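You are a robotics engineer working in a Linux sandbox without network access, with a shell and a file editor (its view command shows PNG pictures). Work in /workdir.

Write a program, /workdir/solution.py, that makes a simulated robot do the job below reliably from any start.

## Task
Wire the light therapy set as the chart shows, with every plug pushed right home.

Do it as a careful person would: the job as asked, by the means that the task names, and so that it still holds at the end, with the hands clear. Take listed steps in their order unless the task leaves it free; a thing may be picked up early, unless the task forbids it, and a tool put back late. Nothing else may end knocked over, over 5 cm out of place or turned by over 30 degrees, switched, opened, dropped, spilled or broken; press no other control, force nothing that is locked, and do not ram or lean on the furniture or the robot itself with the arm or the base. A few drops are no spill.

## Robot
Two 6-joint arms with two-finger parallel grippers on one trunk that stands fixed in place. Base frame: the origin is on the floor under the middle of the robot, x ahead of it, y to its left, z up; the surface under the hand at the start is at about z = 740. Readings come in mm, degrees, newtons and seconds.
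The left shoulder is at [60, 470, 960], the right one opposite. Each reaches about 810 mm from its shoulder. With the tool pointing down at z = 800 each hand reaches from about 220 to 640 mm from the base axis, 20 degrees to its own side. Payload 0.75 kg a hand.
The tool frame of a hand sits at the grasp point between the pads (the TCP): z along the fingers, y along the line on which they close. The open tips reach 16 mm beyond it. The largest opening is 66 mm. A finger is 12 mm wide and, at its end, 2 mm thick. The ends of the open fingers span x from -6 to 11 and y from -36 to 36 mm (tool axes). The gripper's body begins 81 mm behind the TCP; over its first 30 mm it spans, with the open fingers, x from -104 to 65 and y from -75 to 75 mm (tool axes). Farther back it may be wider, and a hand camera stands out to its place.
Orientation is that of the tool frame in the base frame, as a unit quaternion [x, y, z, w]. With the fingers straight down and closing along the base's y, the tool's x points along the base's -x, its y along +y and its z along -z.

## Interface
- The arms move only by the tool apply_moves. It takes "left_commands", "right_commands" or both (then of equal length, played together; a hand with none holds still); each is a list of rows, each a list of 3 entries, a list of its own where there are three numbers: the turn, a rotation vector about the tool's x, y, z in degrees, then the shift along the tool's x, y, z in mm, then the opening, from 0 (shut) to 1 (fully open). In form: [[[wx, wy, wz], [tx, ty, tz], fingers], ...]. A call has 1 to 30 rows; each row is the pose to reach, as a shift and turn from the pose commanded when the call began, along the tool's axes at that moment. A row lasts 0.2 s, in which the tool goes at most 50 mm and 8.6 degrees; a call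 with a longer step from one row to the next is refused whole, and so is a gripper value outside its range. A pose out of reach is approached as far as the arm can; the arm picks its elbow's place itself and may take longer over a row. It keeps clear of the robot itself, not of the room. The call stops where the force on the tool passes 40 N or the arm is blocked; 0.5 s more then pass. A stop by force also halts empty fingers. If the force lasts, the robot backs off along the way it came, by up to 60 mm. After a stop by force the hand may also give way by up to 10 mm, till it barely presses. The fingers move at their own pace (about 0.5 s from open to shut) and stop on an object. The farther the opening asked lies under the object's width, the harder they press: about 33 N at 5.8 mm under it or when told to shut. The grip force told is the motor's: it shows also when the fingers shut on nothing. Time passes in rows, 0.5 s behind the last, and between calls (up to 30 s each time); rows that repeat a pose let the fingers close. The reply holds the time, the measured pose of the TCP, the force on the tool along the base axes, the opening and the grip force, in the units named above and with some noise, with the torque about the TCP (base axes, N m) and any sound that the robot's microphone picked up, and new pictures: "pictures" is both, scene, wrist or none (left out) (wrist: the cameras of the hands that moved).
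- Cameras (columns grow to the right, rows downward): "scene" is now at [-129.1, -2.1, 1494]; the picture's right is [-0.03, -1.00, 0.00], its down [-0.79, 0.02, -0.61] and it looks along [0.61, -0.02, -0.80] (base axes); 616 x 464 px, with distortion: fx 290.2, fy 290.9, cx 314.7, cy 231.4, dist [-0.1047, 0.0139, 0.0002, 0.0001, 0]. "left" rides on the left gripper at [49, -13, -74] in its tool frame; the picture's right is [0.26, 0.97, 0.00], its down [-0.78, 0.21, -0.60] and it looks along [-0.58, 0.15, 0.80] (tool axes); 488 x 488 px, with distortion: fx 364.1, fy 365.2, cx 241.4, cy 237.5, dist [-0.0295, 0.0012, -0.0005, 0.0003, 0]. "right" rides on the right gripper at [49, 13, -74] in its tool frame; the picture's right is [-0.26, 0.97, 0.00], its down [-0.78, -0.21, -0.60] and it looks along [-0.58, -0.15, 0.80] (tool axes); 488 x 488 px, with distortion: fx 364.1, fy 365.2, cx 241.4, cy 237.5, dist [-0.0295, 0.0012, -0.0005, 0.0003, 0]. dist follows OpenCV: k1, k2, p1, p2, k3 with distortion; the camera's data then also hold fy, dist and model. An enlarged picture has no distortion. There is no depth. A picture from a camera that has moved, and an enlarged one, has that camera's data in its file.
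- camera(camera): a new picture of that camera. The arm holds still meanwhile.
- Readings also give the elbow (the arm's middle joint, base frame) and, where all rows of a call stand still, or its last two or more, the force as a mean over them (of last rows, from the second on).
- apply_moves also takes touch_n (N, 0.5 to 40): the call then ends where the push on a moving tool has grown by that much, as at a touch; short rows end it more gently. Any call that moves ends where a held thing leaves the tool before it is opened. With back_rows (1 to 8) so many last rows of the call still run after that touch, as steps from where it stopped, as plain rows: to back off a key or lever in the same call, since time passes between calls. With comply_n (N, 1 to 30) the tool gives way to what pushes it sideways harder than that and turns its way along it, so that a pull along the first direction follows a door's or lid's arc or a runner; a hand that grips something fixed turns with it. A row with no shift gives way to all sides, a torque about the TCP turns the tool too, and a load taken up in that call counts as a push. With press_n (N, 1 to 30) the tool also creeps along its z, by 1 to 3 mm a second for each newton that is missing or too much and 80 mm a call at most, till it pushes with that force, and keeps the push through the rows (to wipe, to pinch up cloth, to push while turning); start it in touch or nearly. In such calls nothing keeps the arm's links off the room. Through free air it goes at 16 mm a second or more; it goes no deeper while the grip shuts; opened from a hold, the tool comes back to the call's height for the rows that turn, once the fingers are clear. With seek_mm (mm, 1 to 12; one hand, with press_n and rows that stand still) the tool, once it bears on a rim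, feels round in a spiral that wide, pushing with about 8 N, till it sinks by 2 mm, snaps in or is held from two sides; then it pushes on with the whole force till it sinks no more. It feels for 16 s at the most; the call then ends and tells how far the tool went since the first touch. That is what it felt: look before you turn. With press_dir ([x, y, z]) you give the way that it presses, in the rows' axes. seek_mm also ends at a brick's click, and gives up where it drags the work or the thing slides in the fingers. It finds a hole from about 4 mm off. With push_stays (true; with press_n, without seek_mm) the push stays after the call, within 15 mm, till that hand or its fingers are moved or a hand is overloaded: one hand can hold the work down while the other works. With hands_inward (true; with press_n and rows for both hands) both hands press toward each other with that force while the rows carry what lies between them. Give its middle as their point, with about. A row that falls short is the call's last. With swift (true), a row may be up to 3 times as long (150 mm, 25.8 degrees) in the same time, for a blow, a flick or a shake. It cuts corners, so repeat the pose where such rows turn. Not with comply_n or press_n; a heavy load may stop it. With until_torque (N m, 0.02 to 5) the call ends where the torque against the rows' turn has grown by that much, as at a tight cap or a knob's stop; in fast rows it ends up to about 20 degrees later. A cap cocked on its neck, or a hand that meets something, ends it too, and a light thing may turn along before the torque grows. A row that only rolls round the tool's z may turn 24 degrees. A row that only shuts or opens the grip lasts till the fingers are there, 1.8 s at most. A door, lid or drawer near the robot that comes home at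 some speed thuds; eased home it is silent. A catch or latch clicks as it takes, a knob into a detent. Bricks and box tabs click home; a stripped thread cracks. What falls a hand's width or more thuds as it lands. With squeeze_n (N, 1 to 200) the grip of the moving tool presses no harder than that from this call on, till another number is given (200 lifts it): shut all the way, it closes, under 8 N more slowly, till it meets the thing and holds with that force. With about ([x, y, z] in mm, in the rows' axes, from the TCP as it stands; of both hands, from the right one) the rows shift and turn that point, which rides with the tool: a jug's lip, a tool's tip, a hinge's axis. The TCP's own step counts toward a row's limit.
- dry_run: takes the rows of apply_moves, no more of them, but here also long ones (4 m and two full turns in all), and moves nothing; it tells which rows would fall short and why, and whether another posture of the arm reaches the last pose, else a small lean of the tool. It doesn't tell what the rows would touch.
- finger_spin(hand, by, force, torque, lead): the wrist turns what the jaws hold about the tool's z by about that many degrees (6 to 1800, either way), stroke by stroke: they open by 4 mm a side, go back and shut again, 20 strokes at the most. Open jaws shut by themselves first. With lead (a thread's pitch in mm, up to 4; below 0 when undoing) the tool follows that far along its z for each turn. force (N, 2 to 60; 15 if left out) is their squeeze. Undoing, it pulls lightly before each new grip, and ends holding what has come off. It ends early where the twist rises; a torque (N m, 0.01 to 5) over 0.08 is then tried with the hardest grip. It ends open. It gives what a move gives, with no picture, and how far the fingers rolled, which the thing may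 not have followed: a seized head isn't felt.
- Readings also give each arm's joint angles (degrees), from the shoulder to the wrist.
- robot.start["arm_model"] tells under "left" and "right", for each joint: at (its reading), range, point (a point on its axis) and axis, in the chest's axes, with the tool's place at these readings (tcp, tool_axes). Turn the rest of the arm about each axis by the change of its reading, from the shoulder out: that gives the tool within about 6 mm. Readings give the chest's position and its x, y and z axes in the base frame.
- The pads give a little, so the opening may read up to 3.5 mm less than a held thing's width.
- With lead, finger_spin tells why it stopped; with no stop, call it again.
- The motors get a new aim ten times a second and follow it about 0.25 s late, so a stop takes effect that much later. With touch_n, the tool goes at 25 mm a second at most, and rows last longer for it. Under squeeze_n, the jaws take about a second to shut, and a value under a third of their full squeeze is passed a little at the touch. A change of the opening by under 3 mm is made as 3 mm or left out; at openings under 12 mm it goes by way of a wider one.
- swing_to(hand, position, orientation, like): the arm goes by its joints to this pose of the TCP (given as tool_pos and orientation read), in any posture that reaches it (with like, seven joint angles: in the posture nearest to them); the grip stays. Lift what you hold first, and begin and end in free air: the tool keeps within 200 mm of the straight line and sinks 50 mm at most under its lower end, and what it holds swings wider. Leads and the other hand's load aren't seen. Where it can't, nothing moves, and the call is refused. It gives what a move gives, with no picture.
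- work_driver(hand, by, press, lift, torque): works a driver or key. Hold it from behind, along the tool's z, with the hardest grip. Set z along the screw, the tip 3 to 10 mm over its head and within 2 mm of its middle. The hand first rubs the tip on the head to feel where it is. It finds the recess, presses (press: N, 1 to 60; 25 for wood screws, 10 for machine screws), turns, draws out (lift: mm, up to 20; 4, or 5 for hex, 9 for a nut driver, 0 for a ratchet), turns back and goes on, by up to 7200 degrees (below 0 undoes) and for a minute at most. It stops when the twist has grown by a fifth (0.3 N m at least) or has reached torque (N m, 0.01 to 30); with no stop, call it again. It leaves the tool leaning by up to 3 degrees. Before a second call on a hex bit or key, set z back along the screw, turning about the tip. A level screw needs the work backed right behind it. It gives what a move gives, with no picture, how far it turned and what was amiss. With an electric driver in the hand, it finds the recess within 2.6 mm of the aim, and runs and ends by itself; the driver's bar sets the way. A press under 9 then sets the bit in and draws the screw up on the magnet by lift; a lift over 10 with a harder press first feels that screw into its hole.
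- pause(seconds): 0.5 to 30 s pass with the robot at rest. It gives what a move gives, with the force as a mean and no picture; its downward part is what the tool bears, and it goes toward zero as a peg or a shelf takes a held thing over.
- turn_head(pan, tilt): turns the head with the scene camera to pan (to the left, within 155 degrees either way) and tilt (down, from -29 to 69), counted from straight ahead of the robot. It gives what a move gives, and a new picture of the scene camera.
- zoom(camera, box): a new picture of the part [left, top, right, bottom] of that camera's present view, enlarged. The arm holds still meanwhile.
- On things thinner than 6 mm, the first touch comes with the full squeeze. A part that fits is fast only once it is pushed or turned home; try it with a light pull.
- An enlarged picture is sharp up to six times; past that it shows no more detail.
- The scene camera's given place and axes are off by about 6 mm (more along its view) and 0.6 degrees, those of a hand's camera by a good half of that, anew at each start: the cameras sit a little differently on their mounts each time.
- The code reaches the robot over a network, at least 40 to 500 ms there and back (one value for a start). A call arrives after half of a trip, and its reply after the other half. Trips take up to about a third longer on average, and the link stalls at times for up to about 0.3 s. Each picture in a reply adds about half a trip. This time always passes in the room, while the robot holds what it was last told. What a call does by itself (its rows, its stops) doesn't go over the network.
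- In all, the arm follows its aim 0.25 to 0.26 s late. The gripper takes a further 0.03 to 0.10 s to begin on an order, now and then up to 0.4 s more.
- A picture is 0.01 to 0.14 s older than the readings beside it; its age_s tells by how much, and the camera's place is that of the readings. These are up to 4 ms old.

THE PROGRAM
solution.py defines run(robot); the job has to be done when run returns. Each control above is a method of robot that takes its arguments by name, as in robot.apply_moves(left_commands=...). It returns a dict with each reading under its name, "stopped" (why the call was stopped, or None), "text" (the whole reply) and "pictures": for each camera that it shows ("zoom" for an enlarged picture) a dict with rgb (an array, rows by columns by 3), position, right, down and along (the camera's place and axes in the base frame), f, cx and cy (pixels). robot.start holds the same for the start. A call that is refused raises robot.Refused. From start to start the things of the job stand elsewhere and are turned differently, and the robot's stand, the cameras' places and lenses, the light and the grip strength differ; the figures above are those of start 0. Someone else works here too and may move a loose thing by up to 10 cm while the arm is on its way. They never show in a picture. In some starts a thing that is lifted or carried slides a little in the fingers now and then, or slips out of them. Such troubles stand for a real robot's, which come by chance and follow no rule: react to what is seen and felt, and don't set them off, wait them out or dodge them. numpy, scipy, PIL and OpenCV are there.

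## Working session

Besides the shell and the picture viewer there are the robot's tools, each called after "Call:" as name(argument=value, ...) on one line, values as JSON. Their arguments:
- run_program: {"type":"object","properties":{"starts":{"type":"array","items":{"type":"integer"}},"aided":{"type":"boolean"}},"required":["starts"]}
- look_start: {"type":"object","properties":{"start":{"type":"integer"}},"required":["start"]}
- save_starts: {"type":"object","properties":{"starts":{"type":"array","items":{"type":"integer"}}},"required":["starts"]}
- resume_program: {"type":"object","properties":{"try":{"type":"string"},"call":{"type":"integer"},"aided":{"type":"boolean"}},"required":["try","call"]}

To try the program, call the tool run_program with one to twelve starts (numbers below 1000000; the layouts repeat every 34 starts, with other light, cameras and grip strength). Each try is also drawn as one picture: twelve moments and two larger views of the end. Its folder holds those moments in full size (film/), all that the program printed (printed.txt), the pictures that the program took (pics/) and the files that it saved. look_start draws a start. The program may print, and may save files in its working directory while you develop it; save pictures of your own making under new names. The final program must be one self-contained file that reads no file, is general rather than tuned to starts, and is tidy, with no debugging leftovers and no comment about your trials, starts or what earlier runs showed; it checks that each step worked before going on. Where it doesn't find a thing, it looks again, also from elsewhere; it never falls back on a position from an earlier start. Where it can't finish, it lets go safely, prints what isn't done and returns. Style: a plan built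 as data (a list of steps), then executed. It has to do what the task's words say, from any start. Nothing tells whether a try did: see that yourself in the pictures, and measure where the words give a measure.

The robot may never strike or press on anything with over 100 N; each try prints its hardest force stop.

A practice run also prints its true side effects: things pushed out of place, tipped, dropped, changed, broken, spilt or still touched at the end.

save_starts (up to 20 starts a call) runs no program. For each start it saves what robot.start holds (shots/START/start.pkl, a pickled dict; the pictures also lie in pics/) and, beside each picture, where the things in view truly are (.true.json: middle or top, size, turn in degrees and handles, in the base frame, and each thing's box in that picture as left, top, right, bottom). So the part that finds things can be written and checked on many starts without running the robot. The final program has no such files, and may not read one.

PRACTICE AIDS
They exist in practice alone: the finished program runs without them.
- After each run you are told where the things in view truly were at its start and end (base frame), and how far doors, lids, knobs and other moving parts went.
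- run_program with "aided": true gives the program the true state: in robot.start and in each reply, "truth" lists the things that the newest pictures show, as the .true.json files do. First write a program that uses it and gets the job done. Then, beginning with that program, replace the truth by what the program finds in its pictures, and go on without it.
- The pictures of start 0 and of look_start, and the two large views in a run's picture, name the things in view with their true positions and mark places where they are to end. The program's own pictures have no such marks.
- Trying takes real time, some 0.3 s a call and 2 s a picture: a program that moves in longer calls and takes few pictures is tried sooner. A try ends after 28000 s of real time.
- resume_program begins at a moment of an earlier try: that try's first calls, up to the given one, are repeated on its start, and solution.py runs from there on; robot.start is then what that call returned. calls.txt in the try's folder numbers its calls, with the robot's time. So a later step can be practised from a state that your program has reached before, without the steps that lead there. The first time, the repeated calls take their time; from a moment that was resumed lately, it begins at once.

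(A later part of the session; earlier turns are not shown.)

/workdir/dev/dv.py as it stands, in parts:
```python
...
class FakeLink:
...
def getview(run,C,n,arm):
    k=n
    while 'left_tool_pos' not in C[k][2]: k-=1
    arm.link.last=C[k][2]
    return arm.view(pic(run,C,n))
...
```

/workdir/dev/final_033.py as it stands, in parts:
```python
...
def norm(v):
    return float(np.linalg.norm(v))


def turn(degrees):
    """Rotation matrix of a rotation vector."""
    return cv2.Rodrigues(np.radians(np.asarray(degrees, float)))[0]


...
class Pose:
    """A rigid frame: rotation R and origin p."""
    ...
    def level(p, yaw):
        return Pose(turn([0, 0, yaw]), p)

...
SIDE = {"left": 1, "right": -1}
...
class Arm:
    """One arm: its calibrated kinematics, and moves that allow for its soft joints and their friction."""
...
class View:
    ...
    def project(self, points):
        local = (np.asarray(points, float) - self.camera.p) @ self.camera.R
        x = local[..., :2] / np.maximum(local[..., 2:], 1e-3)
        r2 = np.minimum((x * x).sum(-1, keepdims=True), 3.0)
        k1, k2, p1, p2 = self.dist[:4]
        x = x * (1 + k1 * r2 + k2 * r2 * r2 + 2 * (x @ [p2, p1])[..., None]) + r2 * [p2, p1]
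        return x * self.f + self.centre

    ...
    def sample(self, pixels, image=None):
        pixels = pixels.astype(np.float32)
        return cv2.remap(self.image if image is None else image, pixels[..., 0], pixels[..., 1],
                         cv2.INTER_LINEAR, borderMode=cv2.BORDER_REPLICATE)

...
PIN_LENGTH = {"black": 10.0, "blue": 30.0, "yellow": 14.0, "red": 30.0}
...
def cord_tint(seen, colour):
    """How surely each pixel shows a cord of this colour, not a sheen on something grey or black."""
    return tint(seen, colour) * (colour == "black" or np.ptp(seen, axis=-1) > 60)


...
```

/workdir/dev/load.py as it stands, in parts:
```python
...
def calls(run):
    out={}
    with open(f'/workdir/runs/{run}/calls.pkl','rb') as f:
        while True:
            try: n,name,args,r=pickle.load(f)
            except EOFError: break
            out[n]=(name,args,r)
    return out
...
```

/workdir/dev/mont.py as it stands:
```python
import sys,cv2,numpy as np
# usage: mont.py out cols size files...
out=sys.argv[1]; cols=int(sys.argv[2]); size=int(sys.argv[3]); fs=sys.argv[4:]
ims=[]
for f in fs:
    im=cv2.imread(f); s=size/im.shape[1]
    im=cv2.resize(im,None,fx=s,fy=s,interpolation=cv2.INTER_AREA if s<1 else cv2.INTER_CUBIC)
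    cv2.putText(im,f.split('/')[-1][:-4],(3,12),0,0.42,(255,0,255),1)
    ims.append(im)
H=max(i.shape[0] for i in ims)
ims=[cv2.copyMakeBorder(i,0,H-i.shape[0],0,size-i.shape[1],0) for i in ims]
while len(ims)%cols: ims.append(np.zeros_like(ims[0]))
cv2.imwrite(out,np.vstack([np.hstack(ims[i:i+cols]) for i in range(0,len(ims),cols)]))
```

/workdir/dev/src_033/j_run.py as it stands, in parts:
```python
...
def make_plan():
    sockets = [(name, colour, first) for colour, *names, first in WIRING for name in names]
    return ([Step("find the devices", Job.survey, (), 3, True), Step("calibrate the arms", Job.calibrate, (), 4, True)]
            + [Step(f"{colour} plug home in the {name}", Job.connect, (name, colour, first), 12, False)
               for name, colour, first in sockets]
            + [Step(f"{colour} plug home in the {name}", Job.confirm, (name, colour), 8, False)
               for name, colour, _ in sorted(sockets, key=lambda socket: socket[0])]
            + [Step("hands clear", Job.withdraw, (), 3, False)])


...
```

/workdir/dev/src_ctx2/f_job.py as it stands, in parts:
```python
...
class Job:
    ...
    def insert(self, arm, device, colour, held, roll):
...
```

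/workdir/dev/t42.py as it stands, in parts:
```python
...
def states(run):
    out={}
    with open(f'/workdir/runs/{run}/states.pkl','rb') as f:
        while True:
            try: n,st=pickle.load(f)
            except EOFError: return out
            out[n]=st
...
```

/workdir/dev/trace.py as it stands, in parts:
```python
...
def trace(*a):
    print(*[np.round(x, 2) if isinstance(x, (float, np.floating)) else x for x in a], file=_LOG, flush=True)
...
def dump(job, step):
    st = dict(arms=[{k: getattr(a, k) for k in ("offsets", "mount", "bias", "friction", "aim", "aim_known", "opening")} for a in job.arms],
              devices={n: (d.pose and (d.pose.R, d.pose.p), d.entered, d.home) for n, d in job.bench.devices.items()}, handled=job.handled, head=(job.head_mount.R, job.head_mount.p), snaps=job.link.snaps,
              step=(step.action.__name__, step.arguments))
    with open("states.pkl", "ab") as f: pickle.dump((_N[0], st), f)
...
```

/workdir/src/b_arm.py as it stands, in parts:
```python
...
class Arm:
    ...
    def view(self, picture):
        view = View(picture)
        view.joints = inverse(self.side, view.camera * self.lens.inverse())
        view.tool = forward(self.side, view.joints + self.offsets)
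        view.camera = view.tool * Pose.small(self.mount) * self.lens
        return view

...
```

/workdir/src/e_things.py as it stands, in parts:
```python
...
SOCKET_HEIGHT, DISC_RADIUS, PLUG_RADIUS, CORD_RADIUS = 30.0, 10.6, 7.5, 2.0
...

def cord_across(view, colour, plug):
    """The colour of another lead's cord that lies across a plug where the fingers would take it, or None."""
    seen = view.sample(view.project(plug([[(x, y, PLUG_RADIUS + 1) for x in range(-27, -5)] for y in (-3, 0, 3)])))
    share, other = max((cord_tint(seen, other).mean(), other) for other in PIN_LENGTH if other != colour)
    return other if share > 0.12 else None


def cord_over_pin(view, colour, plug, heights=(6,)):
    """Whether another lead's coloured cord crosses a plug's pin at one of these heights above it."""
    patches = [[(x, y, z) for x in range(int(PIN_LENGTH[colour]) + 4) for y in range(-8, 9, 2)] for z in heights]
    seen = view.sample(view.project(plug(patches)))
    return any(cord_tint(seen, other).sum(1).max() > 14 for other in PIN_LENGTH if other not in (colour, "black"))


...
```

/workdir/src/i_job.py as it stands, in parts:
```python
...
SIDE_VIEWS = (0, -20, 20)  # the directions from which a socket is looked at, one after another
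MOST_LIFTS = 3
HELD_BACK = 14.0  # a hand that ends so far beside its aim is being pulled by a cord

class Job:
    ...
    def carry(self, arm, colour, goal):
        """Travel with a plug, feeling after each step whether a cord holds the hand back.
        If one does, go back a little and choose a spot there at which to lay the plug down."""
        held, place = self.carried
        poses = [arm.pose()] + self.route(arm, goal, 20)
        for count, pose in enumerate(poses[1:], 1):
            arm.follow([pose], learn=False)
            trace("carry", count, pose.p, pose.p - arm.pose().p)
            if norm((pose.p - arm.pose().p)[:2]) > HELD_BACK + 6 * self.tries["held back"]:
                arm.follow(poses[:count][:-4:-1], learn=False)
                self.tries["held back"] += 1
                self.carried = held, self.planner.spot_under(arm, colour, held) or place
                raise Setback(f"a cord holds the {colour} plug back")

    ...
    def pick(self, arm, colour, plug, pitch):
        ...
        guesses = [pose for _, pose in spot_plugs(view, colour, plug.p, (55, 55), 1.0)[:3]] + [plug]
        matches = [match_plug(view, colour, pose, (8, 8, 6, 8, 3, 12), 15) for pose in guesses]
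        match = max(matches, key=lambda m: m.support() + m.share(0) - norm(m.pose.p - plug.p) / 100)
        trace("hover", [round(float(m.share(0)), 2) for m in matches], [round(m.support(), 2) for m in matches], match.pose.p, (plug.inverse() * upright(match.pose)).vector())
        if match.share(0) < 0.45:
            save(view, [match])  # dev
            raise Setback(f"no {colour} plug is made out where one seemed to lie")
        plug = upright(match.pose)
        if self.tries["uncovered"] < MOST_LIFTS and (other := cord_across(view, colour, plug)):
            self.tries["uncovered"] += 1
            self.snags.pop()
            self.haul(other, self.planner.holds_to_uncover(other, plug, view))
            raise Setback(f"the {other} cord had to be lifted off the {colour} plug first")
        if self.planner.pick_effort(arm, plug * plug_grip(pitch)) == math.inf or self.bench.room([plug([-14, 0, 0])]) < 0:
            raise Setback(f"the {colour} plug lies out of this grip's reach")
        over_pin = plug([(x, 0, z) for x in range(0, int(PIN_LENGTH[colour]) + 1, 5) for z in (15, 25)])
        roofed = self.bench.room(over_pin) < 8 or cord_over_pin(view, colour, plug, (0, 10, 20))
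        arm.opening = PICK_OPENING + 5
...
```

Call:
run_program(starts=[219,220,221,222,223,225,227,230,231,232,217,229], aided=false)

```text
start 219: the program ran to its end; ended at 1111 s after 596 calls; force stops 0; side effects: none; picture: runs/034_start219/film.png
truly, at the start (base frame, mm): red lead middle [324.0, 235.0, 752.0]; red plug middle [302.0, 92.0, 756.0], turned -56.0 degrees; red plug middle [344.0, 92.0, 756.0], turned -6.0 degrees; yellow lead middle [321.0, -152.0, 752.0]; yellow plug middle [301.0, -16.0, 756.0], turned -175.0 degrees; yellow plug middle [343.0, -17.0, 756.0], turned -167.0 degrees; black lead middle [408.0, 235.0, 752.0]; black plug middle [386.0, 101.0, 756.0], turned -31.0 degrees; black plug middle [428.0, 101.0, 756.0], turned -93.0 degrees; blue lead middle [405.0, -153.0, 752.0]; blue plug middle [385.0, -9.0, 756.0], turned -6.0 degrees; blue plug middle [427.0, -9.0, 756.0], turned -173.0 degrees; lead board middle [364.0, 41.0, 744.0], turned -90.0 degrees; blue light panel middle [562.0, 203.0, 813.0], turned -75.0 degrees; light controller middle [576.0, 2.0, 782.0], turned -93.0 degrees; red light panel middle [575.0, -200.0, 813.0], turned -72.0 degrees
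truly, at the end (base frame, mm): red lead middle [384.0, -159.0, 756.0]; red plug middle [531.0, -214.0, 770.0], turned -71.0 degrees; red plug middle [509.0, -73.0, 770.0], turned 79.0 degrees; yellow lead middle [491.0, -188.0, 761.0]; yellow plug middle [503.0, -21.0, 770.0], turned -93.0 degrees; yellow plug middle [566.0, -344.0, 770.0], turned -89.0 degrees; black lead middle [413.0, 228.0, 756.0]; black plug middle [506.0, 84.0, 770.0], turned -76.0 degrees; black plug middle [548.0, 354.0, 770.0], turned -85.0 degrees; blue lead middle [440.0, 34.0, 763.0]; blue plug middle [516.0, 191.0, 770.0], turned 106.0 degrees; blue plug middle [514.0, 31.0, 770.0], turned -95.0 degrees; blue light panel middle [561.0, 203.0, 813.0], turned -75.0 degrees
All eight plugs are home.

start 220: the program ran to its end; ended at 1016 s after 580 calls; force stops 0; side effects: none; picture: runs/034_start220/film.png
truly, at the start (base frame, mm): red lead middle [322.0, 307.0, 752.0]; red plug middle [298.0, 164.0, 756.0], turned -57.0 degrees; red plug middle [340.0, 163.0, 756.0], turned -7.0 degrees; yellow lead middle [315.0, -80.0, 752.0]; yellow plug middle [296.0, 56.0, 756.0], turned -176.0 degrees; yellow plug middle [338.0, 55.0, 756.0], turned -167.0 degrees; black lead middle [406.0, 306.0, 752.0]; black plug middle [382.0, 173.0, 756.0], turned -31.0 degrees; black plug middle [424.0, 172.0, 756.0], turned -93.0 degrees; blue lead middle [399.0, -82.0, 752.0]; blue plug middle [381.0, 62.0, 756.0], turned -6.0 degrees; blue plug middle [422.0, 62.0, 756.0], turned -174.0 degrees; lead board middle [360.0, 113.0, 744.0], turned -91.0 degrees; red light panel middle [587.0, -152.0, 813.0], turned -94.0 degrees; light controller middle [570.0, 40.0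, 782.0], turned -98.0 degrees; blue light panel middle [584.0, 240.0, 813.0], turned -106.0 degrees
truly, at the end (base frame, mm): red lead middle [382.0, -108.0, 757.0]; red plug middle [541.0, -148.0, 770.0], turned 85.0 degrees; red plug middle [497.0, -29.0, 770.0], turned -96.0 degrees; yellow lead middle [480.0, -143.0, 756.0]; yellow plug middle [496.0, 23.0, 770.0], turned 84.0 degrees; yellow plug middle [530.0, -306.0, 770.0], turned -107.0 degrees; black lead middle [400.0, 266.0, 757.0]; black plug middle [507.0, 127.0, 770.0], turned 63.0 degrees; black plug middle [526.0, 390.0, 770.0], turned -89.0 degrees; blue lead middle [391.0, 188.0, 758.0]; blue plug middle [540.0, 253.0, 770.0], turned -107.0 degrees; blue plug middle [511.0, 74.0, 770.0], turned 84.0 degrees; lead board middle [361.0, 113.0, 744.0], turned -91.0 degrees; session timer middle [583.0, -320.0, 782.0], turned -104.0 degrees; power pack middle [590.0, 390.0, 771.0], turned -90.0 degrees; blue light panel middle [584.0, 240.0, 813.0], turned -106.0 degrees
All eight plugs are home.

start 221: the program ran to its end; ended at 1039 s after 661 calls; force stops 0; side effects: none; picture: runs/034_start221/film.png
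truly, at the start (base frame, mm): red lead middle [332.0, 206.0, 752.0]; red plug middle [304.0, 63.0, 756.0], turned -58.0 degrees; red plug middle [346.0, 61.0, 756.0], turned -8.0 degrees; yellow lead middle [315.0, -181.0, 752.0]; yellow plug middle [300.0, -45.0, 756.0], turned -177.0 degrees; yellow plug middle [342.0, -47.0, 756.0], turned -168.0 degrees; black lead middle [416.0, 203.0, 752.0]; black plug middle [389.0, 70.0, 756.0], turned -33.0 degrees; black plug middle [431.0, 68.0, 756.0], turned -95.0 degrees; blue lead middle [399.0, -185.0, 752.0]; blue plug middle [384.0, -40.0, 756.0], turned -8.0 degrees; blue plug middle [426.0, -42.0, 756.0], turned -175.0 degrees; lead board middle [365.0, 11.0, 744.0], turned -92.0 degrees; blue light panel middle [564.0, 213.0, 813.0], turned -88.0 degrees; red light panel middle [579.0, -195.0, 813.0], turned -69.0 degrees; light controller middle [582.0, 14.0, 782.0], turned -82.0 degrees
truly, at the end (base frame, mm): red lead middle [396.0, -168.0, 757.0]; red plug middle [536.0, -212.0, 770.0], turned 111.0 degrees; red plug middle [529.0, -73.0, 770.0], turned -79.0 degrees; yellow lead middle [511.0, -194.0, 760.0]; yellow plug middle [513.0, -23.0, 770.0], turned -84.0 degrees; yellow plug middle [555.0, -344.0, 770.0], turned -91.0 degrees; black lead middle [428.0, 225.0, 756.0]; black plug middle [495.0, 80.0, 770.0], turned -79.0 degrees; black plug middle [577.0, 357.0, 770.0], turned -74.0 degrees; blue lead middle [429.0, 45.0, 763.0]; blue plug middle [517.0, 212.0, 770.0], turned 94.0 degrees; blue plug middle [513.0, 29.0, 770.0], turned -81.0 degrees; blue light panel middle [564.0, 213.0, 813.0], turned -88.0 degrees
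All eight plugs are home.

start 222: the program ran to its end; ended at 1224 s after 635 calls; force stops 0; side effects: none; picture: runs/034_start222/film.png
truly, at the start (base frame, mm): red lead middle [315.0, 260.0, 752.0]; red plug middle [294.0, 116.0, 756.0], turned -56.0 degrees; red plug middle [335.0, 116.0, 756.0], turned -6.0 degrees; yellow lead middle [314.0, -128.0, 752.0]; yellow plug middle [293.0, 8.0, 756.0], turned -175.0 degrees; yellow plug middle [335.0, 8.0, 756.0], turned -166.0 degrees; black lead middle [399.0, 260.0, 752.0]; black plug middle [378.0, 126.0, 756.0], turned -31.0 degrees; black plug middle [420.0, 126.0, 756.0], turned -93.0 degrees; blue lead middle [397.0, -128.0, 752.0]; blue plug middle [377.0, 16.0, 756.0], turned -6.0 degrees; blue plug middle [419.0, 16.0, 756.0], turned -173.0 degrees; lead board middle [356.0, 66.0, 744.0], turned -90.0 degrees; red light panel middle [574.0, -93.0, 813.0], turned -100.0 degrees; blue light panel middle [606.0, 298.0, 813.0], turned -83.0 degrees; session timer middle [597.0, -222.0, 782.0], turned -98.0 degrees
truly, at the end (base frame, mm): red lead middle [382.0, -31.0, 757.0]; red plug middle [528.0, -84.0, 770.0], turned 79.0 degrees; red plug middle [518.0, 28.0, 770.0], turned -93.0 degrees; yellow lead middle [478.0, -94.0, 753.0]; yellow plug middle [510.0, 79.0, 770.0], turned -93.0 degrees; yellow plug middle [558.0, -214.0, 770.0], turned 86.0 degrees; black lead middle [430.0, 336.0, 757.0]; black plug middle [509.0, 184.0, 770.0], turned -84.0 degrees; black plug middle [572.0, 448.0, 770.0], turned -105.0 degrees; blue lead middle [402.0, 222.0, 757.0]; blue plug middle [559.0, 293.0, 770.0], turned 97.0 degrees; blue plug middle [519.0, 132.0, 770.0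], turned 91.0 degrees
All eight plugs are home.

start 223: the program ran to its end; ended at 1131 s after 603 calls; force stops 0; side effects: none; picture: runs/034_start223/film.png
truly, at the start (base frame, mm): red lead middle [322.0, 167.0, 752.0]; red plug middle [299.0, 23.0, 756.0], turned -56.0 degrees; red plug middle [341.0, 23.0, 756.0], turned -6.0 degrees; yellow lead middle [318.0, -221.0, 752.0]; yellow plug middle [298.0, -85.0, 756.0], turned -175.0 degrees; yellow plug middle [340.0, -85.0, 756.0], turned -167.0 degrees; black lead middle [406.0, 166.0, 752.0]; black plug middle [383.0, 33.0, 756.0], turned -31.0 degrees; black plug middle [425.0, 32.0, 756.0], turned -93.0 degrees; blue lead middle [401.0, -222.0, 752.0]; blue plug middle [382.0, -78.0, 756.0], turned -6.0 degrees; blue plug middle [424.0, -78.0, 756.0], turned -173.0 degrees; lead board middle [361.0, -27.0, 744.0], turned -91.0 degrees; red light panel middle [580.0, -255.0, 813.0], turned -122.0 degrees; light controller middle [590.0, -49.0, 782.0], turned -84.0 degrees; session timer middle [596.0, -427.0, 782.0], turned -108.0 degrees
truly, at the end (base frame, mm): red lead middle [401.0, -160.0, 756.0]; red plug middle [541.0, -231.0, 770.0], turned 58.0 degrees; red plug middle [535.0, -133.0, 770.0], turned -83.0 degrees; yellow lead middle [488.0, -251.0, 756.0]; yellow plug middle [521.0, -82.0, 770.0], turned -87.0 degrees; yellow plug middle [546.0, -411.0, 770.0], turned -108.0 degrees; black lead middle [392.0, 161.0, 756.0]; black plug middle [509.0, 22.0, 769.0], turned -79.0 degrees; black plug middle [506.0, 286.0, 770.0], turned 84.0 degrees; blue lead middle [438.0, -10.0, 760.0]; blue plug middle [547.0, 147.0, 770.0], turned 99.0 degrees; blue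 plug middle [524.0, -29.0, 770.0], turned -85.0 degrees; power pack middle [570.0, 281.0, 771.0], turned -95.0 degrees; session timer middle [598.0, -428.0, 782.0], turned -108.0 degrees; red light panel middle [580.0, -255.0, 813.0], turned -122.0 degrees
All eight plugs are home.

start 225: the program ran to its end; ended at 1394 s after 847 calls; force stops 0; side effects: none; picture: runs/034_start225/film.png
truly, at the start (base frame, mm): red lead middle [311.0, 211.0, 752.0]; red plug middle [297.0, 67.0, 756.0], turned -53.0 degrees; red plug middle [339.0, 69.0, 756.0], turned -3.0 degrees; yellow lead middle [331.0, -176.0, 752.0]; yellow plug middle [303.0, -41.0, 756.0], turned -172.0 degrees; yellow plug middle [345.0, -39.0, 756.0], turned -163.0 degrees; black lead middle [395.0, 216.0, 752.0]; black plug middle [381.0, 81.0, 756.0], turned -27.0 degrees; black plug middle [423.0, 84.0, 756.0], turned -89.0 degrees; blue lead middle [415.0, -171.0, 752.0]; blue plug middle [387.0, -29.0, 756.0], turned -2.0 degrees; blue plug middle [428.0, -27.0, 756.0], turned -170.0 degrees; lead board middle [363.0, 20.0, 744.0], turned -87.0 degrees; light controller middle [584.0, 18.0, 782.0], turned -79.0 degrees; blue light panel middle [600.0, 221.0, 813.0], turned -75.0 degrees; red light panel middle [567.0, -193.0, 813.0], turned -84.0 degrees
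truly, at the end (base frame, mm): red lead middle [349.0, -219.0, 754.0]; red plug middle [520.0, -198.0, 770.0], turned 34.0 degrees; red plug middle [413.0, -119.0, 757.0], turned 92.0 degrees; yellow lead middle [482.0, -210.0, 755.0]; yellow plug middle [501.0, -76.0, 770.0], turned -58.0 degrees; yellow plug middle [534.0, -329.0, 770.0], turned -112.0 degrees; black lead middle [414.0, 180.0, 756.0]; black plug middle [440.0, 9.0, 770.0], turned -51.0 degrees; black plug middle [538.0, 368.0, 770.0], turned -69.0 degrees; blue lead middle [426.0, 23.0, 770.0]; blue plug middle [555.0, 204.0, 770.0], turned 109.0 degrees; blue plug middle [478.0, -29.0, 770.0], turned -56.0 degrees; session timer middle [585.0, -347.0, 782.0], turned -110.0 degrees; power pack middle [601.0, 383.0, 771.0], turned -78.0 degrees; red light panel middle [566.0, -193.0, 813.0], turned -84.0 degrees
Not done: red plug home in the controller (no hand reaches the controller's red socket)

start 227: the program ran to its end; ended at 1089 s after 627 calls; force stops 0; side effects: none; picture: runs/034_start227/film.png
truly, at the start (base frame, mm): red lead middle [319.0, 98.0, 752.0]; red plug middle [295.0, -46.0, 756.0], turned -56.0 degrees; red plug middle [337.0, -46.0, 756.0], turned -7.0 degrees; yellow lead middle [313.0, -290.0, 752.0]; yellow plug middle [294.0, -154.0, 756.0], turned -176.0 degrees; yellow plug middle [336.0, -154.0, 756.0], turned -167.0 degrees; black lead middle [403.0, 97.0, 752.0]; black plug middle [379.0, -37.0, 756.0], turned -31.0 degrees; black plug middle [421.0, -37.0, 756.0], turned -93.0 degrees; blue lead middle [397.0, -291.0, 752.0]; blue plug middle [378.0, -147.0, 756.0], turned -6.0 degrees; blue plug middle [420.0, -148.0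, 756.0], turned -173.0 degrees; lead board middle [358.0, -97.0, 744.0], turned -91.0 degrees; blue light panel middle [609.0, 112.0, 813.0], turned -57.0 degrees; red light panel middle [584.0, -309.0, 813.0], turned -96.0 degrees; light controller middle [588.0, -109.0, 782.0], turned -103.0 degrees
truly, at the end (base frame, mm): red lead middle [385.0, -238.0, 757.0]; red plug middle [537.0, -303.0, 770.0], turned 83.0 degrees; red plug middle [509.0, -171.0, 770.0], turned 74.0 degrees; yellow lead middle [419.0, -278.0, 756.0]; yellow plug middle [512.0, -119.0, 770.0], turned -105.0 degrees; yellow plug middle [513.0, -450.0, 770.0], turned -86.0 degrees; black lead middle [416.0, 129.0, 756.0]; black plug middle [532.0, -16.0, 770.0], turned -90.0 degrees; black plug middle [526.0, 259.0, 770.0], turned 84.0 degrees; blue lead middle [420.0, 20.0, 758.0]; blue plug middle [569.0, 88.0, 770.0], turned 123.0 degrees; blue plug middle [531.0, -69.0, 770.0], turned 98.0 degrees; session timer middle [568.0, -446.0, 782.0], turned -86.0 degrees; lead board middle [357.0, -97.0, 744.0], turned -91.0 degrees; red light panel middle [584.0, -308.0, 813.0], turned -97.0 degrees
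All eight plugs are home.

start 230: the program ran to its end; ended at 1021 s after 611 calls; force stops 0; side effects: none; picture: runs/034_start230/film.png
truly, at the start (base frame, mm): red lead middle [326.0, 255.0, 752.0]; red plug middle [301.0, 112.0, 756.0], turned -57.0 degrees; red plug middle [343.0, 111.0, 756.0], turned -7.0 degrees; yellow lead middle [316.0, -132.0, 752.0]; yellow plug middle [298.0, 4.0, 756.0], turned -176.0 degrees; yellow plug middle [340.0, 3.0, 756.0], turned -168.0 degrees; black lead middle [410.0, 253.0, 752.0]; black plug middle [386.0, 120.0, 756.0], turned -32.0 degrees; black plug middle [428.0, 119.0, 756.0], turned -94.0 degrees; blue lead middle [400.0, -134.0, 752.0]; blue plug middle [383.0, 10.0, 756.0], turned -7.0 degrees; blue plug middle [424.0, 9.0, 756.0], turned -174.0 degrees; lead board middle [363.0, 61.0, 744.0], turned -92.0 degrees; red light panel middle [568.0, -177.0, 813.0], turned -103.0 degrees; light controller middle [577.0, 43.0, 782.0], turned -87.0 degrees; session timer middle [581.0, -317.0, 782.0], turned -101.0 degrees
truly, at the end (base frame, mm): red lead middle [379.0, -95.0, 757.0]; red plug middle [522.0, -167.0, 770.0], turned 76.0 degrees; red plug middle [516.0, -37.0, 770.0], turned 91.0 degrees; yellow lead middle [462.0, -165.0, 757.0]; yellow plug middle [506.0, 14.0, 770.0], turned -87.0 degrees; yellow plug middle [528.0, -306.0, 770.0], turned 130.0 degrees; black lead middle [402.0, 263.0, 756.0]; black plug middle [499.0, 118.0, 770.0], turned -82.0 degrees; black plug middle [530.0, 400.0, 770.0], turned -80.0 degrees; blue lead middle [400.0, 158.0, 757.0]; blue plug middle [555.0, 252.0, 770.0], turned 111.0 degrees; blue plug middle [512.0, 66.0, 770.0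], turned 93.0 degrees; session timer middle [581.0, -317.0, 782.0], turned -101.0 degrees; power pack middle [593.0, 408.0, 771.0], turned -83.0 degrees
All eight plugs are home.

start 231: the program ran to its end; ended at 1087 s after 667 calls; force stops 0; side effects: none; picture: runs/034_start231/film.png
truly, at the start (base frame, mm): red lead middle [312.0, 204.0, 752.0]; red plug middle [297.0, 60.0, 756.0], turned -54.0 degrees; red plug middle [338.0, 61.0, 756.0], turned -4.0 degrees; yellow lead middle [326.0, -183.0, 752.0]; yellow plug middle [300.0, -48.0, 756.0], turned -173.0 degrees; yellow plug middle [342.0, -47.0, 756.0], turned -164.0 degrees; black lead middle [396.0, 208.0, 752.0]; black plug middle [380.0, 73.0, 756.0], turned -28.0 degrees; black plug middle [422.0, 75.0, 756.0], turned -90.0 degrees; blue lead middle [410.0, -180.0, 752.0]; blue plug middle [384.0, -37.0, 756.0], turned -3.0 degrees; blue plug middle [426.0, -36.0, 756.0], turned -171.0 degrees; lead board middle [361.0, 12.0, 744.0], turned -88.0 degrees; light controller middle [567.0, 7.0, 782.0], turned -87.0 degrees; blue light panel middle [590.0, 215.0, 813.0], turned -94.0 degrees; power pack middle [606.0, 380.0, 771.0], turned -72.0 degrees
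truly, at the end (base frame, mm): red lead middle [414.0, -150.0, 760.0]; red plug middle [570.0, -195.0, 770.0], turned 88.0 degrees; red plug middle [507.0, -77.0, 770.0], turned 97.0 degrees; yellow lead middle [475.0, -206.0, 758.0]; yellow plug middle [495.0, -26.0, 770.0], turned -86.0 degrees; yellow plug middle [554.0, -350.0, 770.0], turned -103.0 degrees; black lead middle [406.0, 221.0, 756.0]; black plug middle [486.0, 78.0, 770.0], turned -81.0 degrees; black plug middle [545.0, 360.0, 770.0], turned -64.0 degrees; blue lead middle [438.0, 58.0, 762.0]; blue plug middle [544.0, 218.0, 770.0], turned 87.0 degrees; blue plug middle [500.0, 27.0, 770.0], turned -88.0 degrees; session timer middle [607.0, -360.0, 782.0], turned -100.0 degrees
All eight plugs are home.

start 232: the program ran to its end; ended at 1101 s after 638 calls; force stops 0; side effects: none; picture: runs/034_start232/film.png
truly, at the start (base frame, mm): red lead middle [323.0, 222.0, 752.0]; red plug middle [302.0, 79.0, 756.0], turned -56.0 degrees; red plug middle [344.0, 79.0, 756.0], turned -6.0 degrees; yellow lead middle [324.0, -165.0, 752.0]; yellow plug middle [302.0, -29.0, 756.0], turned -175.0 degrees; yellow plug middle [344.0, -29.0, 756.0], turned -166.0 degrees; black lead middle [407.0, 223.0, 752.0]; black plug middle [386.0, 89.0, 756.0], turned -30.0 degrees; black plug middle [428.0, 89.0, 756.0], turned -92.0 degrees; blue lead middle [407.0, -165.0, 752.0]; blue plug middle [387.0, -21.0, 756.0], turned -5.0 degrees; blue plug middle [428.0, -21.0, 756.0], turned -173.0 degrees; lead board middle [366.0, 29.0, 744.0], turned -90.0 degrees; red light panel middle [573.0, -210.0, 813.0], turned -90.0 degrees; blue light panel middle [591.0, 206.0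, 813.0], turned -76.0 degrees; light controller middle [575.0, -16.0, 782.0], turned -100.0 degrees
truly, at the end (base frame, mm): red lead middle [375.0, -154.0, 756.0]; red plug middle [526.0, -210.0, 770.0], turned 89.0 degrees; red plug middle [499.0, -82.0, 770.0], turned 79.0 degrees; yellow lead middle [476.0, -204.0, 759.0]; yellow plug middle [499.0, -30.0, 770.0], turned -99.0 degrees; yellow plug middle [554.0, -360.0, 770.0], turned -103.0 degrees; black lead middle [418.0, 211.0, 756.0]; black plug middle [515.0, 74.0, 770.0], turned -90.0 degrees; black plug middle [555.0, 327.0, 770.0], turned -78.0 degrees; blue lead middle [441.0, 34.0, 762.0]; blue plug middle [546.0, 195.0, 770.0], turned 104.0 degrees; blue plug middle [516.0, 21.0, 770.0], turned -103.0 degrees; session timer middle [608.0, -370.0, 782.0], turned -100.0 degrees
All eight plugs are home.

start 217: the program ran to its end; ended at 951 s after 592 calls; force stops 0; side effects: none; picture: runs/034_start217/film.png
truly, at the start (base frame, mm): red lead middle [328.0, 167.0, 752.0]; red plug middle [304.0, 23.0, 756.0], turned -57.0 degrees; red plug middle [346.0, 23.0, 756.0], turned -7.0 degrees; yellow lead middle [320.0, -221.0, 752.0]; yellow plug middle [301.0, -85.0, 756.0], turned -176.0 degrees; yellow plug middle [344.0, -86.0, 756.0], turned -167.0 degrees; black lead middle [412.0, 165.0, 752.0]; black plug middle [388.0, 32.0, 756.0], turned -32.0 degrees; black plug middle [430.0, 31.0, 756.0], turned -93.0 degrees; blue lead middle [404.0, -222.0, 752.0]; blue plug middle [386.0, -78.0, 756.0], turned -7.0 degrees; blue plug middle [428.0, -79.0, 756.0], turned -174.0 degrees; lead board middle [366.0, -28.0, 744.0], turned -91.0 degrees; red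 light panel middle [568.0, -314.0, 813.0], turned -111.0 degrees; session timer middle [596.0, -472.0, 782.0], turned -89.0 degrees; blue light panel middle [570.0, 101.0, 813.0], turned -72.0 degrees
truly, at the end (base frame, mm): red lead middle [385.0, -245.0, 757.0]; red plug middle [524.0, -298.0, 770.0], turned 69.0 degrees; red plug middle [519.0, -186.0, 770.0], turned -106.0 degrees; yellow lead middle [486.0, -304.0, 758.0]; yellow plug middle [517.0, -133.0, 770.0], turned -98.0 degrees; yellow plug middle [543.0, -471.0, 770.0], turned -91.0 degrees; black lead middle [428.0, 111.0, 756.0]; black plug middle [526.0, -29.0, 770.0], turned -95.0 degrees; black plug middle [557.0, 247.0, 770.0], turned -71.0 degrees; blue lead middle [391.0, -12.0, 757.0]; blue plug middle [526.0, 87.0, 770.0], turned 108.0 degrees; blue plug middle [531.0, -83.0, 770.0], turned 111.0 degrees; red light panel middle [568.0, -314.0, 813.0], turned -111.0 degrees; session timer middle [598.0, -471.0, 782.0], turned -90.0 degrees
All eight plugs are home.

start 229: the program ran to its end; ended at 1016 s after 609 calls; force stops 0; side effects: none; picture: runs/034_start229/film.png
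truly, at the start (base frame, mm): red lead middle [323.0, 244.0, 752.0]; red plug middle [302.0, 100.0, 756.0], turned -76.0 degrees; red plug middle [344.0, 100.0, 756.0], turned -6.0 degrees; yellow lead middle [323.0, -144.0, 752.0]; yellow plug middle [302.0, -8.0, 756.0], turned -174.0 degrees; yellow plug middle [344.0, -8.0, 756.0], turned -167.0 degrees; black lead middle [407.0, 244.0, 752.0]; black plug middle [386.0, 110.0, 756.0], turned -31.0 degrees; black plug middle [428.0, 110.0, 756.0], turned -110.0 degrees; blue lead middle [407.0, -144.0, 752.0]; blue plug middle [386.0, 0.0, 756.0], turned -5.0 degrees; blue plug middle [428.0, 0.0, 756.0], turned -172.0 degrees; lead board middle [365.0, 50.0, 744.0], turned -90.0 degrees; red light panel middle [571.0, -146.0, 813.0], turned -85.0 degrees; light controller middle [577.0, 60.0, 782.0], turned -76.0 degrees; session timer middle [575.0, -320.0, 782.0], turned -94.0 degrees
truly, at the end (base frame, mm): red lead middle [388.0, -96.0, 756.0]; red plug middle [524.0, -150.0, 770.0], turned 92.0 degrees; red plug middle [533.0, -30.0, 770.0], turned 100.0 degrees; yellow lead middle [486.0, -164.0, 756.0]; yellow plug middle [514.0, 19.0, 770.0], turned -80.0 degrees; yellow plug middle [521.0, -316.0, 770.0], turned 87.0 degrees; black lead middle [399.0, 254.0, 756.0]; black plug middle [487.0, 120.0, 770.0], turned -74.0 degrees; black plug middle [532.0, 394.0, 770.0], turned -71.0 degrees; blue lead middle [380.0, 135.0, 757.0]; blue plug middle [517.0, 248.0, 770.0], turned 117.0 degrees; blue plug middle [510.0, 72.0, 770.0], turned 104.0 degrees; blue light panel middle [559.0, 269.0, 813.0], turned -64.0 degrees; session timer middle [575.0, -320.0, 782.0], turned -94.0 degrees; power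 pack middle [593.0, 414.0, 771.0], turned -72.0 degrees
All eight plugs are home.
```

```bash
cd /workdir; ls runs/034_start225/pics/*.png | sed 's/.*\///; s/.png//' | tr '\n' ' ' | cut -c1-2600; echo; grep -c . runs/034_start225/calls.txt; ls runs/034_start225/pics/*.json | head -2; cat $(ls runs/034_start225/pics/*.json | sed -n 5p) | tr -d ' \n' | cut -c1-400
```

```text
000_left 000_right 000_scene 006_scene 007_zoom 008_zoom 009_zoom 010_zoom 012_zoom 013_zoom 015_left 018_left 021_left 023_left 026_left 028_left 031_left 033_left 036_left 038_left 042_right 045_right 047_right 050_right 052_right 055_right 057_right 060_right 062_right 065_zoom 066_zoom 067_zoom 068_zoom 069_zoom 070_zoom 073_left 075_left 078_zoom 107_zoom 110_zoom 119_left 133_left 136_zoom 137_zoom 138_zoom 140_left 143_left 145_zoom 171_zoom 175_zoom 184_left 187_left 191_left 200_left 202_zoom 203_zoom 205_zoom 207_right 209_zoom 244_zoom 245_zoom 246_zoom 248_left 250_left 252_zoom 272_zoom 275_zoom 282_left 303_left 305_zoom 306_zoom 307_zoom 309_right 311_right 313_zoom 326_zoom 329_zoom 335_right 350_right 353_right 361_right 364_zoom 365_zoom 366_zoom 368_right 370_right 372_zoom 398_zoom 401_zoom 409_right 422_right 424_zoom 425_zoom 426_zoom 428_right 430_right 432_zoom 465_zoom 468_zoom 476_right 483_right 487_right 494_right 496_zoom 497_zoom 498_zoom 500_left 502_zoom 535_zoom 536_zoom 537_zoom 539_right 542_right 544_zoom 562_zoom 565_zoom 571_right 590_right 592_zoom 593_zoom 594_zoom 596_left 598_left 600_left 602_left 604_left 607_right 609_right 611_right 613_right 615_right 618_left 620_zoom 633_zoom 634_zoom 635_zoom 637_right 639_right 641_zoom 671_zoom 672_zoom 673_zoom 675_left 677_left 679_left 681_left 683_left 686_right 688_right 690_right 692_right 694_right 697_right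 700_right 702_zoom 712_zoom 713_zoom 714_zoom 716_left 718_left 720_left 722_left 724_left 727_right 729_right 731_right 733_right 735_right 739_right 741_right 743_zoom 757_zoom 767_zoom 768_zoom 769_zoom 771_right 773_right 775_zoom 796_zoom 797_zoom 798_zoom 800_left 802_left 804_left 806_left 808_left 811_right 813_right 815_right 817_right 819_right 822_right 824_right 826_zoom 849_zoom 850_zoom 851_zoom 852_zoom 853_zoom 854_zoom 855_zoom 856_zoom 857_zoom 858_zoom 859_zoom 860_zoom 861_zoom 862_zoom 863_zoom 864_zoom 865_zoom 866_zoom 868_left 871_right 873_right 875_right 877_zoom 878_zoom 879_zoom 880_zoom 881_zoom 882_zoom 883_zoom 884_zoom 885_zoom 886_zoom 887_zoom 888_zoom 889_zoom 890_zoom 891_zoom 892_zoom 893_zoom 894_zoom 895_zoom 896_zoom 897_zoom 898_zoom 899_zoom 900_zoom 903_left 906_right 908_right 

847
runs/034_start225/pics/000_left.json
runs/034_start225/pics/000_right.json
{"position":[-124.1,-0.1,1495.3],"right":[-0.0005,-1.0,0.0],"down":[-0.7654,0.0004,-0.6436],"along":[0.6436,-0.0003,-0.7654],"f":806.6,"cx":669.2,"cy":218.1,"age_s":0.033}
```

```bash
cd /workdir/runs/034_start225/pics && python3 ../../../dev/mont.py /tmp/m.png 4 390 593_zoom.png 634_zoom.png 672_zoom.png 713_zoom.png 768_zoom.png 797_zoom.png 850_zoom.png 497_zoom.png 639_right.png 700_right.png 773_right.png 824_right.png
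```

```text
(no output)
```

View /tmp/m.png

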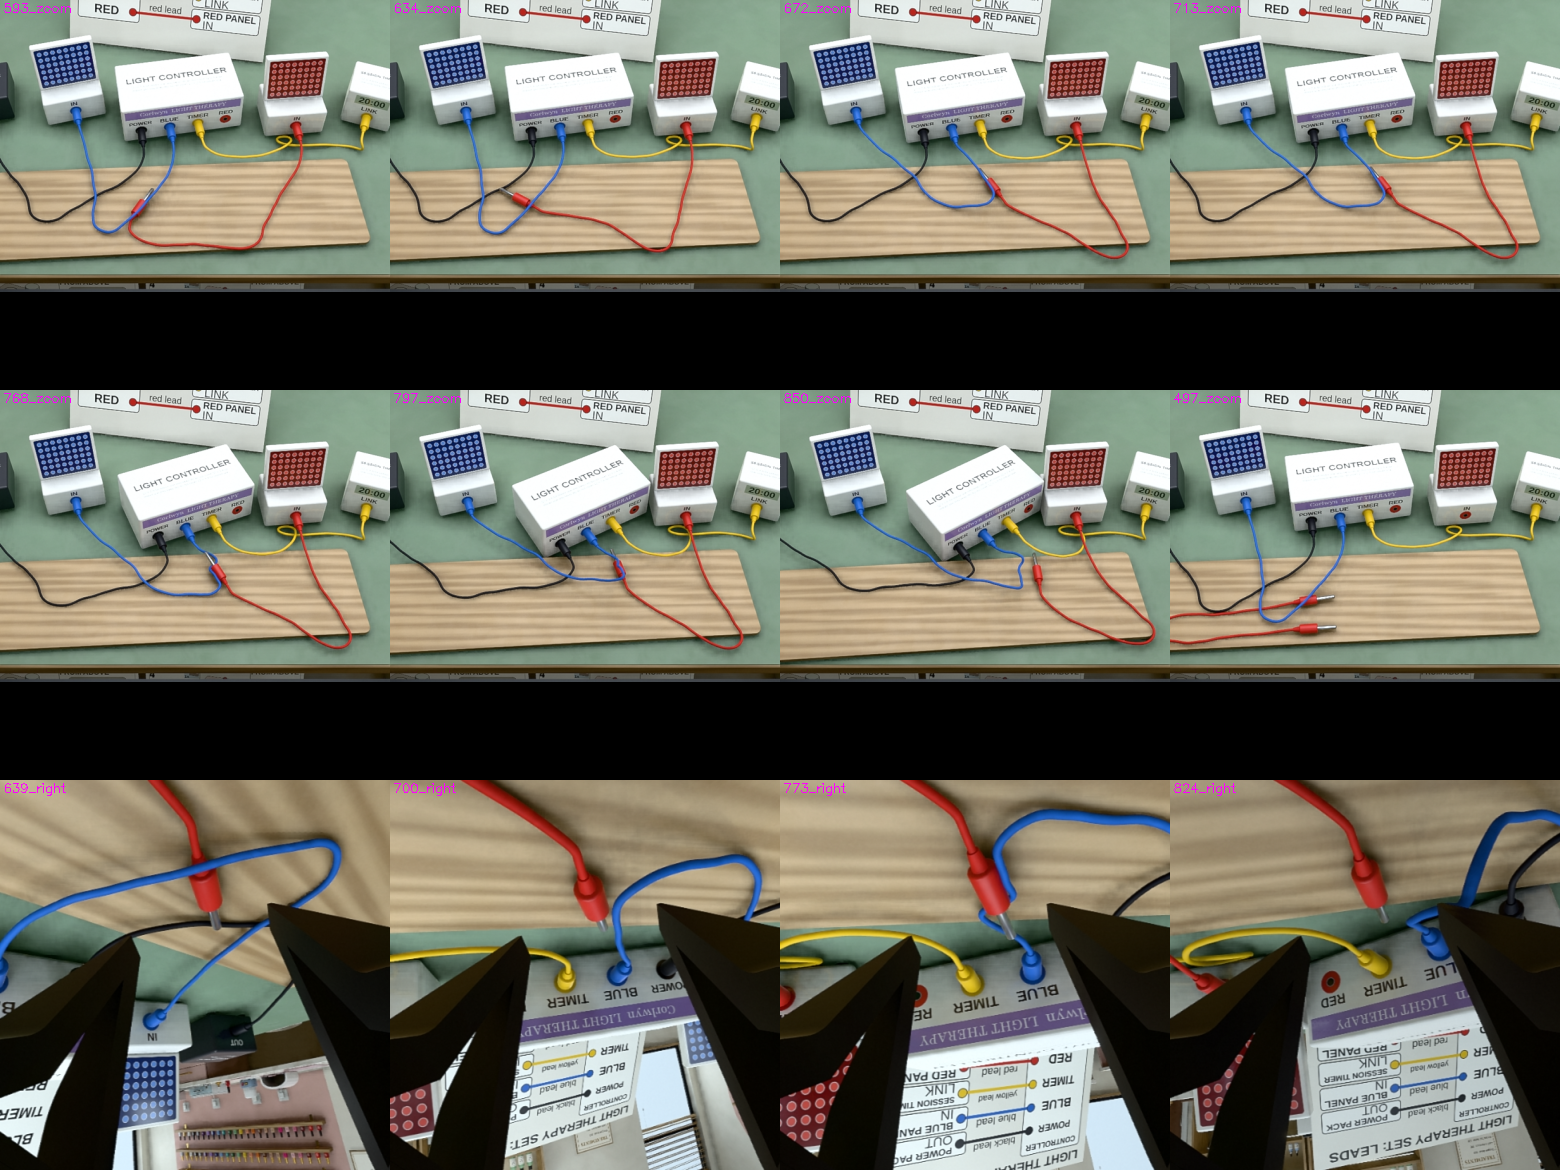

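```bash
cd /workdir; cat > dev/t78.py <<'E'
"""foreign cords round the plug at each hover, and what followed"""
import sys,glob; sys.path.insert(0,'/workdir/dev')
from t42 import *
out=[]
for run in sorted(os.path.basename(r) for p in sys.argv[1:] for r in glob.glob(f'/workdir/runs/{p}*')):
    C=calls(run); S=states(run); st=S[max(S)]; link=FakeLink(int(run.split('start')[1])%34); A={n:Arm(link,n) for n in SIDE}
    for a,s in zip(A.values(),st['arms']): a.offsets,a.mount=s['offsets'],s['mount']
    L=open(f'runs/{run}/trace.txt').read().split('\n'); n=0
    for i,l in enumerate(L):
        if l.startswith('STEP'): arg=re.findall(r"'([\w ]+)'",l)
        m=re.match(r'\s+leads (\d+) (\w+)',l)
        if m: n,arm=int(m[1]),A[m[2]]
        if l.startswith(('way','ferry')): yaw=float(re.search(r'\] (\S+)',l)[1])
        if l.startswith('hover'):
            b=re.findall(r'\[([^\]]*)\]',l); p=np.array(b[2].split(),float); d=np.array(b[3].split(),float)
            plug=Pose.level(p,yaw)*Pose(turn(d[3:])); v=getview(run,C,n+1,arm)
            rest=list(itertools.takewhile(lambda x:not x.startswith('STEP'),L[i+1:]))
            what=next((x[8:] for x in rest if x.startswith('SETBACK')),'ok')
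            dev=max([norm(np.array(re.findall(r'\[([^\]]*)\]',x)[1].split(),float)[:2]) for x in rest if x.startswith('carry')],default=0)
            def sh(xs,ys,z):
                seen=v.sample(v.project(plug([[(x,y,z) for x in xs] for y in ys])))
                return max((round(float(cord_tint(seen,o).mean()),2),o) for o in PIN_LENGTH if o not in (arg[1],'black'))
            f=[sh(range(-27,-5),(-3,0,3),8.5),sh(range(-46,-24),(-2,0,2),7),max(sh(range(-28,-6),s*np.arange(8,14),0) for s in (1,-1))]
            out.append((run,n+1,arg[1],f,round(dev),what,plug.R,plug.p,v.camera.R,v.camera.p))
            if max(f)[0]>.04 or 'holds' in what: print(run[:3],run[9:],n+1,arg[1],[x[0] for x in f],max(f)[1],round(dev),what[:34],flush=True)
print(len(out)); pickle.dump(out,open('dev/hovers.pkl','wb'))
E
python3 dev/t78.py 026 028 031 032
```

```text
026 35 430 red [0.0, 0.0, 0.05] blue 0 ok
026 38 431 red [0.29, 0.0, 0.45] blue 0 the blue cord had to be lifted off
026 38 454 red [0.29, 0.0, 0.02] blue 0 the blue cord had to be lifted off
026 41 342 red [0.11, 0.12, 0.26] blue 0 ok
026 43 388 red [0.0, 0.08, 0.05] blue 0 ok
026 49 344 red [0.0, 0.07, 0.0] blue 0 ok
026 51 378 red [0.0, 0.19, 0.23] blue 0 ok
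026 93 359 red [0.0, 0.0, 0.41] blue 0 something lies under the fingers
026 93 372 red [0.0, 0.0, 0.69] blue 0 the right arm did not get where it
026 97 337 red [0.0, 0.08, 0.01] blue 0 ok
028 100 455 red [0.18, 0.05, 0.2] blue 0 the blue cord had to be lifted off
028 100 593 red [0.11, 0.0, 0.25] blue 2 ok
028 40 366 yellow [0.14, 0.0, 0.09] blue 0 the blue cord had to be lifted off
028 44 443 red [0.0, 0.12, 0.0] blue 1 ok
028 44 532 red [0.0, 0.0, 0.09] blue 0 the fingers did not shut on the re
028 53 509 red [0.0, 0.0, 0.65] blue 0 something lies under the fingers
028 53 524 red [0.0, 0.0, 0.09] blue 4 ok
028 75 426 red [0.11, 0.09, 0.23] blue 16 a cord holds the red plug back
028 83 528 red [0.0, 0.0, 0.36] blue 2 ok
028 85 427 red [0.0, 0.18, 0.2] blue 2 ok
028 85 528 red [0.0, 0.0, 0.0] yellow 19 a cord holds the red plug back
028 85 564 red [0.27, 0.0, 0.27] blue 0 the blue cord had to be lifted off
028 88 430 red [0.0, 0.32, 0.26] blue 2 ok
031 134 458 red [0.0, 0.18, 0.19] blue 2 ok
031 62 426 red [0.0, 0.2, 0.04] blue 2 ok
031 62 537 red [0.0, 0.06, 0.2] blue 0 the fingers did not shut on the re
032 148 459 red [0.0, 0.0, 0.18] blue 16 a cord holds the red plug back
032 148 493 red [0.0, 0.16, 0.46] blue 0 something lies under the fingers
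032 149 551 red [0.0, 0.0, 0.22] blue 3 ok
032 150 477 red [0.0, 0.0, 0.17] blue 3 ok
032 156 426 red [0.0, 0.35, 0.25] blue 1 ok
032 156 521 red [0.0, 0.0, 0.0] yellow 18 a cord holds the red plug back
032 156 563 red [0.06, 0.39, 0.23] blue 22 a cord holds the red plug back
032 158 526 red [0.0, 0.05, 0.0] blue 3 ok
032 168 462 red [0.0, 0.18, 0.19] blue 1 ok
032 169 538 red [0.34, 0.51, 0.0] blue 0 the blue cord had to be lifted off
032 169 559 red [0.24, 0.02, 0.27] blue 0 the blue cord had to be lifted off
506
```

```bash
cd /workdir && python3 - <<'E'
def sub(p,*pairs):
    s=open(p).read()
    for a,b in pairs:
        assert s.count(a)==1,(p,a)
        s=s.replace(a,b)
    open(p,'w').write(s)
s=open('src/e_things.py').read()
old=s[s.index('def cord_across'):s.index('def cord_over_pin')]
sub('src/e_things.py',(old,'''# Zones round a plug (from x, to x, from y, to y, z), with the part of each that a cord must cover to count.
ACROSS = (-27, -5, -3, 4, PLUG_RADIUS + 1), 0.12
ALONGSIDE = [((-28, -6, 8, 14, 0), 0.3), ((-28, -6, -13, -7, 0), 0.3)]
NEARBY = (-60, 15, -24, 25, 0), 0.02


def cord_in_way(view, colour, plug, wary):
    """The colour of another lead's cord that the fingers would take up with a plug, or None. If wary, one that
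    lies nearby counts too. A black cord can be told from a shadow only where it lies across the plug."""
    for (back, front, right, left, z), least in [ACROSS] + ALONGSIDE + [NEARBY] * wary:
        seen = view.sample(view.project(plug([[(x, y, z) for x in range(back, front)] for y in range(right, left)])))
        others = [other for other in PIN_LENGTH if other != colour and (other != "black" or z > 0)]
        share, other = max((cord_tint(seen, other).mean(), other) for other in others)
        if share > least:
            return other
    return None


'''))
sub('src/i_job.py',
('''        if self.tries["uncovered"] < MOST_LIFTS and (other := cord_across(view, colour, plug)):
''','''        other = cord_in_way(view, colour, plug, wary=self.tries["held back"] > 0)
        if other and self.tries["uncovered"] < MOST_LIFTS * (1 + self.tries["held back"]):
'''),
('''HELD_BACK + 6 * self.tries["held back"]:''','''HELD_BACK + 2 * self.tries["held back"]:'''),
('''MOST_LIFTS = 3
''','''MOST_LIFTS = 3  # how often a cord is lifted out of the way before a plug is tried all the same
'''))
sub('src/j_run.py',('(name, colour, first), 12, False)','(name, colour, first), 16, False)'))
E
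cat dev/resume.py; grep -n "zoom" runs/034_start225/calls.txt | awk '{print $1}' | cut -d: -f2 | tr '\n' ' ' | cut -c150-520
```

```text
"""python3 dev/resume.py run call 'python expr for plan' [extra.py]: builds solution.py to go on from a dumped state."""
import sys,pickle,subprocess,numpy as np
run,N,expr=sys.argv[1],int(sys.argv[2]),sys.argv[3]
with open(f'/workdir/runs/{run}/states.pkl','rb') as f:
    while True:
        n,st=pickle.load(f)
        if n==N: break
def plain(x):
    if isinstance(x,np.ndarray): return x.tolist()
    if isinstance(x,dict): return {k:plain(v) for k,v in x.items()}
    if isinstance(x,(list,tuple)): return [plain(v) for v in x]
    if isinstance(x,np.generic): return x.item()
    return x
open('/workdir/dev/_state.py','w').write(f'''
STATE={plain(st)!r}
_run=run
def run(robot):
    robot.start["pictures"]={{k:robot.camera(camera=k)["pictures"][k] for k in SIDE}}
    if "left_tool_pos" not in robot.start: robot.start.update({{k:v for k,v in robot.pause(seconds=0.5).items() if k!="pictures"}})
    _run(robot)
def resume(job, plan):
    for arm,st in zip(job.arms,STATE["arms"]):
        for k,v in st.items(): setattr(arm,k,np.array(v) if isinstance(v,list) else v)
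    for n,(p,e,h) in STATE["devices"].items():
        d=job.bench.devices[n]; d.pose,d.entered,d.home=Pose(*p),e,h
    job.handled=STATE["handled"]; job.head_mount=Pose(*STATE["head"])
    return {expr}
''')
subprocess.run(['sh','/workdir/dev/build.sh','dev/_state.py',*sys.argv[4:]])
355 376 377 378 384 416 419 445 446 447 451 483 484 485 491 509 512 537 538 539 565 577 578 579 585 614 615 616 644 654 655 656 684 698 708 709 710 716 736 737 738 766 788 789 790 791 792 793 794 795 796 797 798 799 800 801 802 803 804 805 816 817 818 819 820 821 822 823 824 825 826 827 828 829 830 831 832 833 834 835 836 837 838 839 
```

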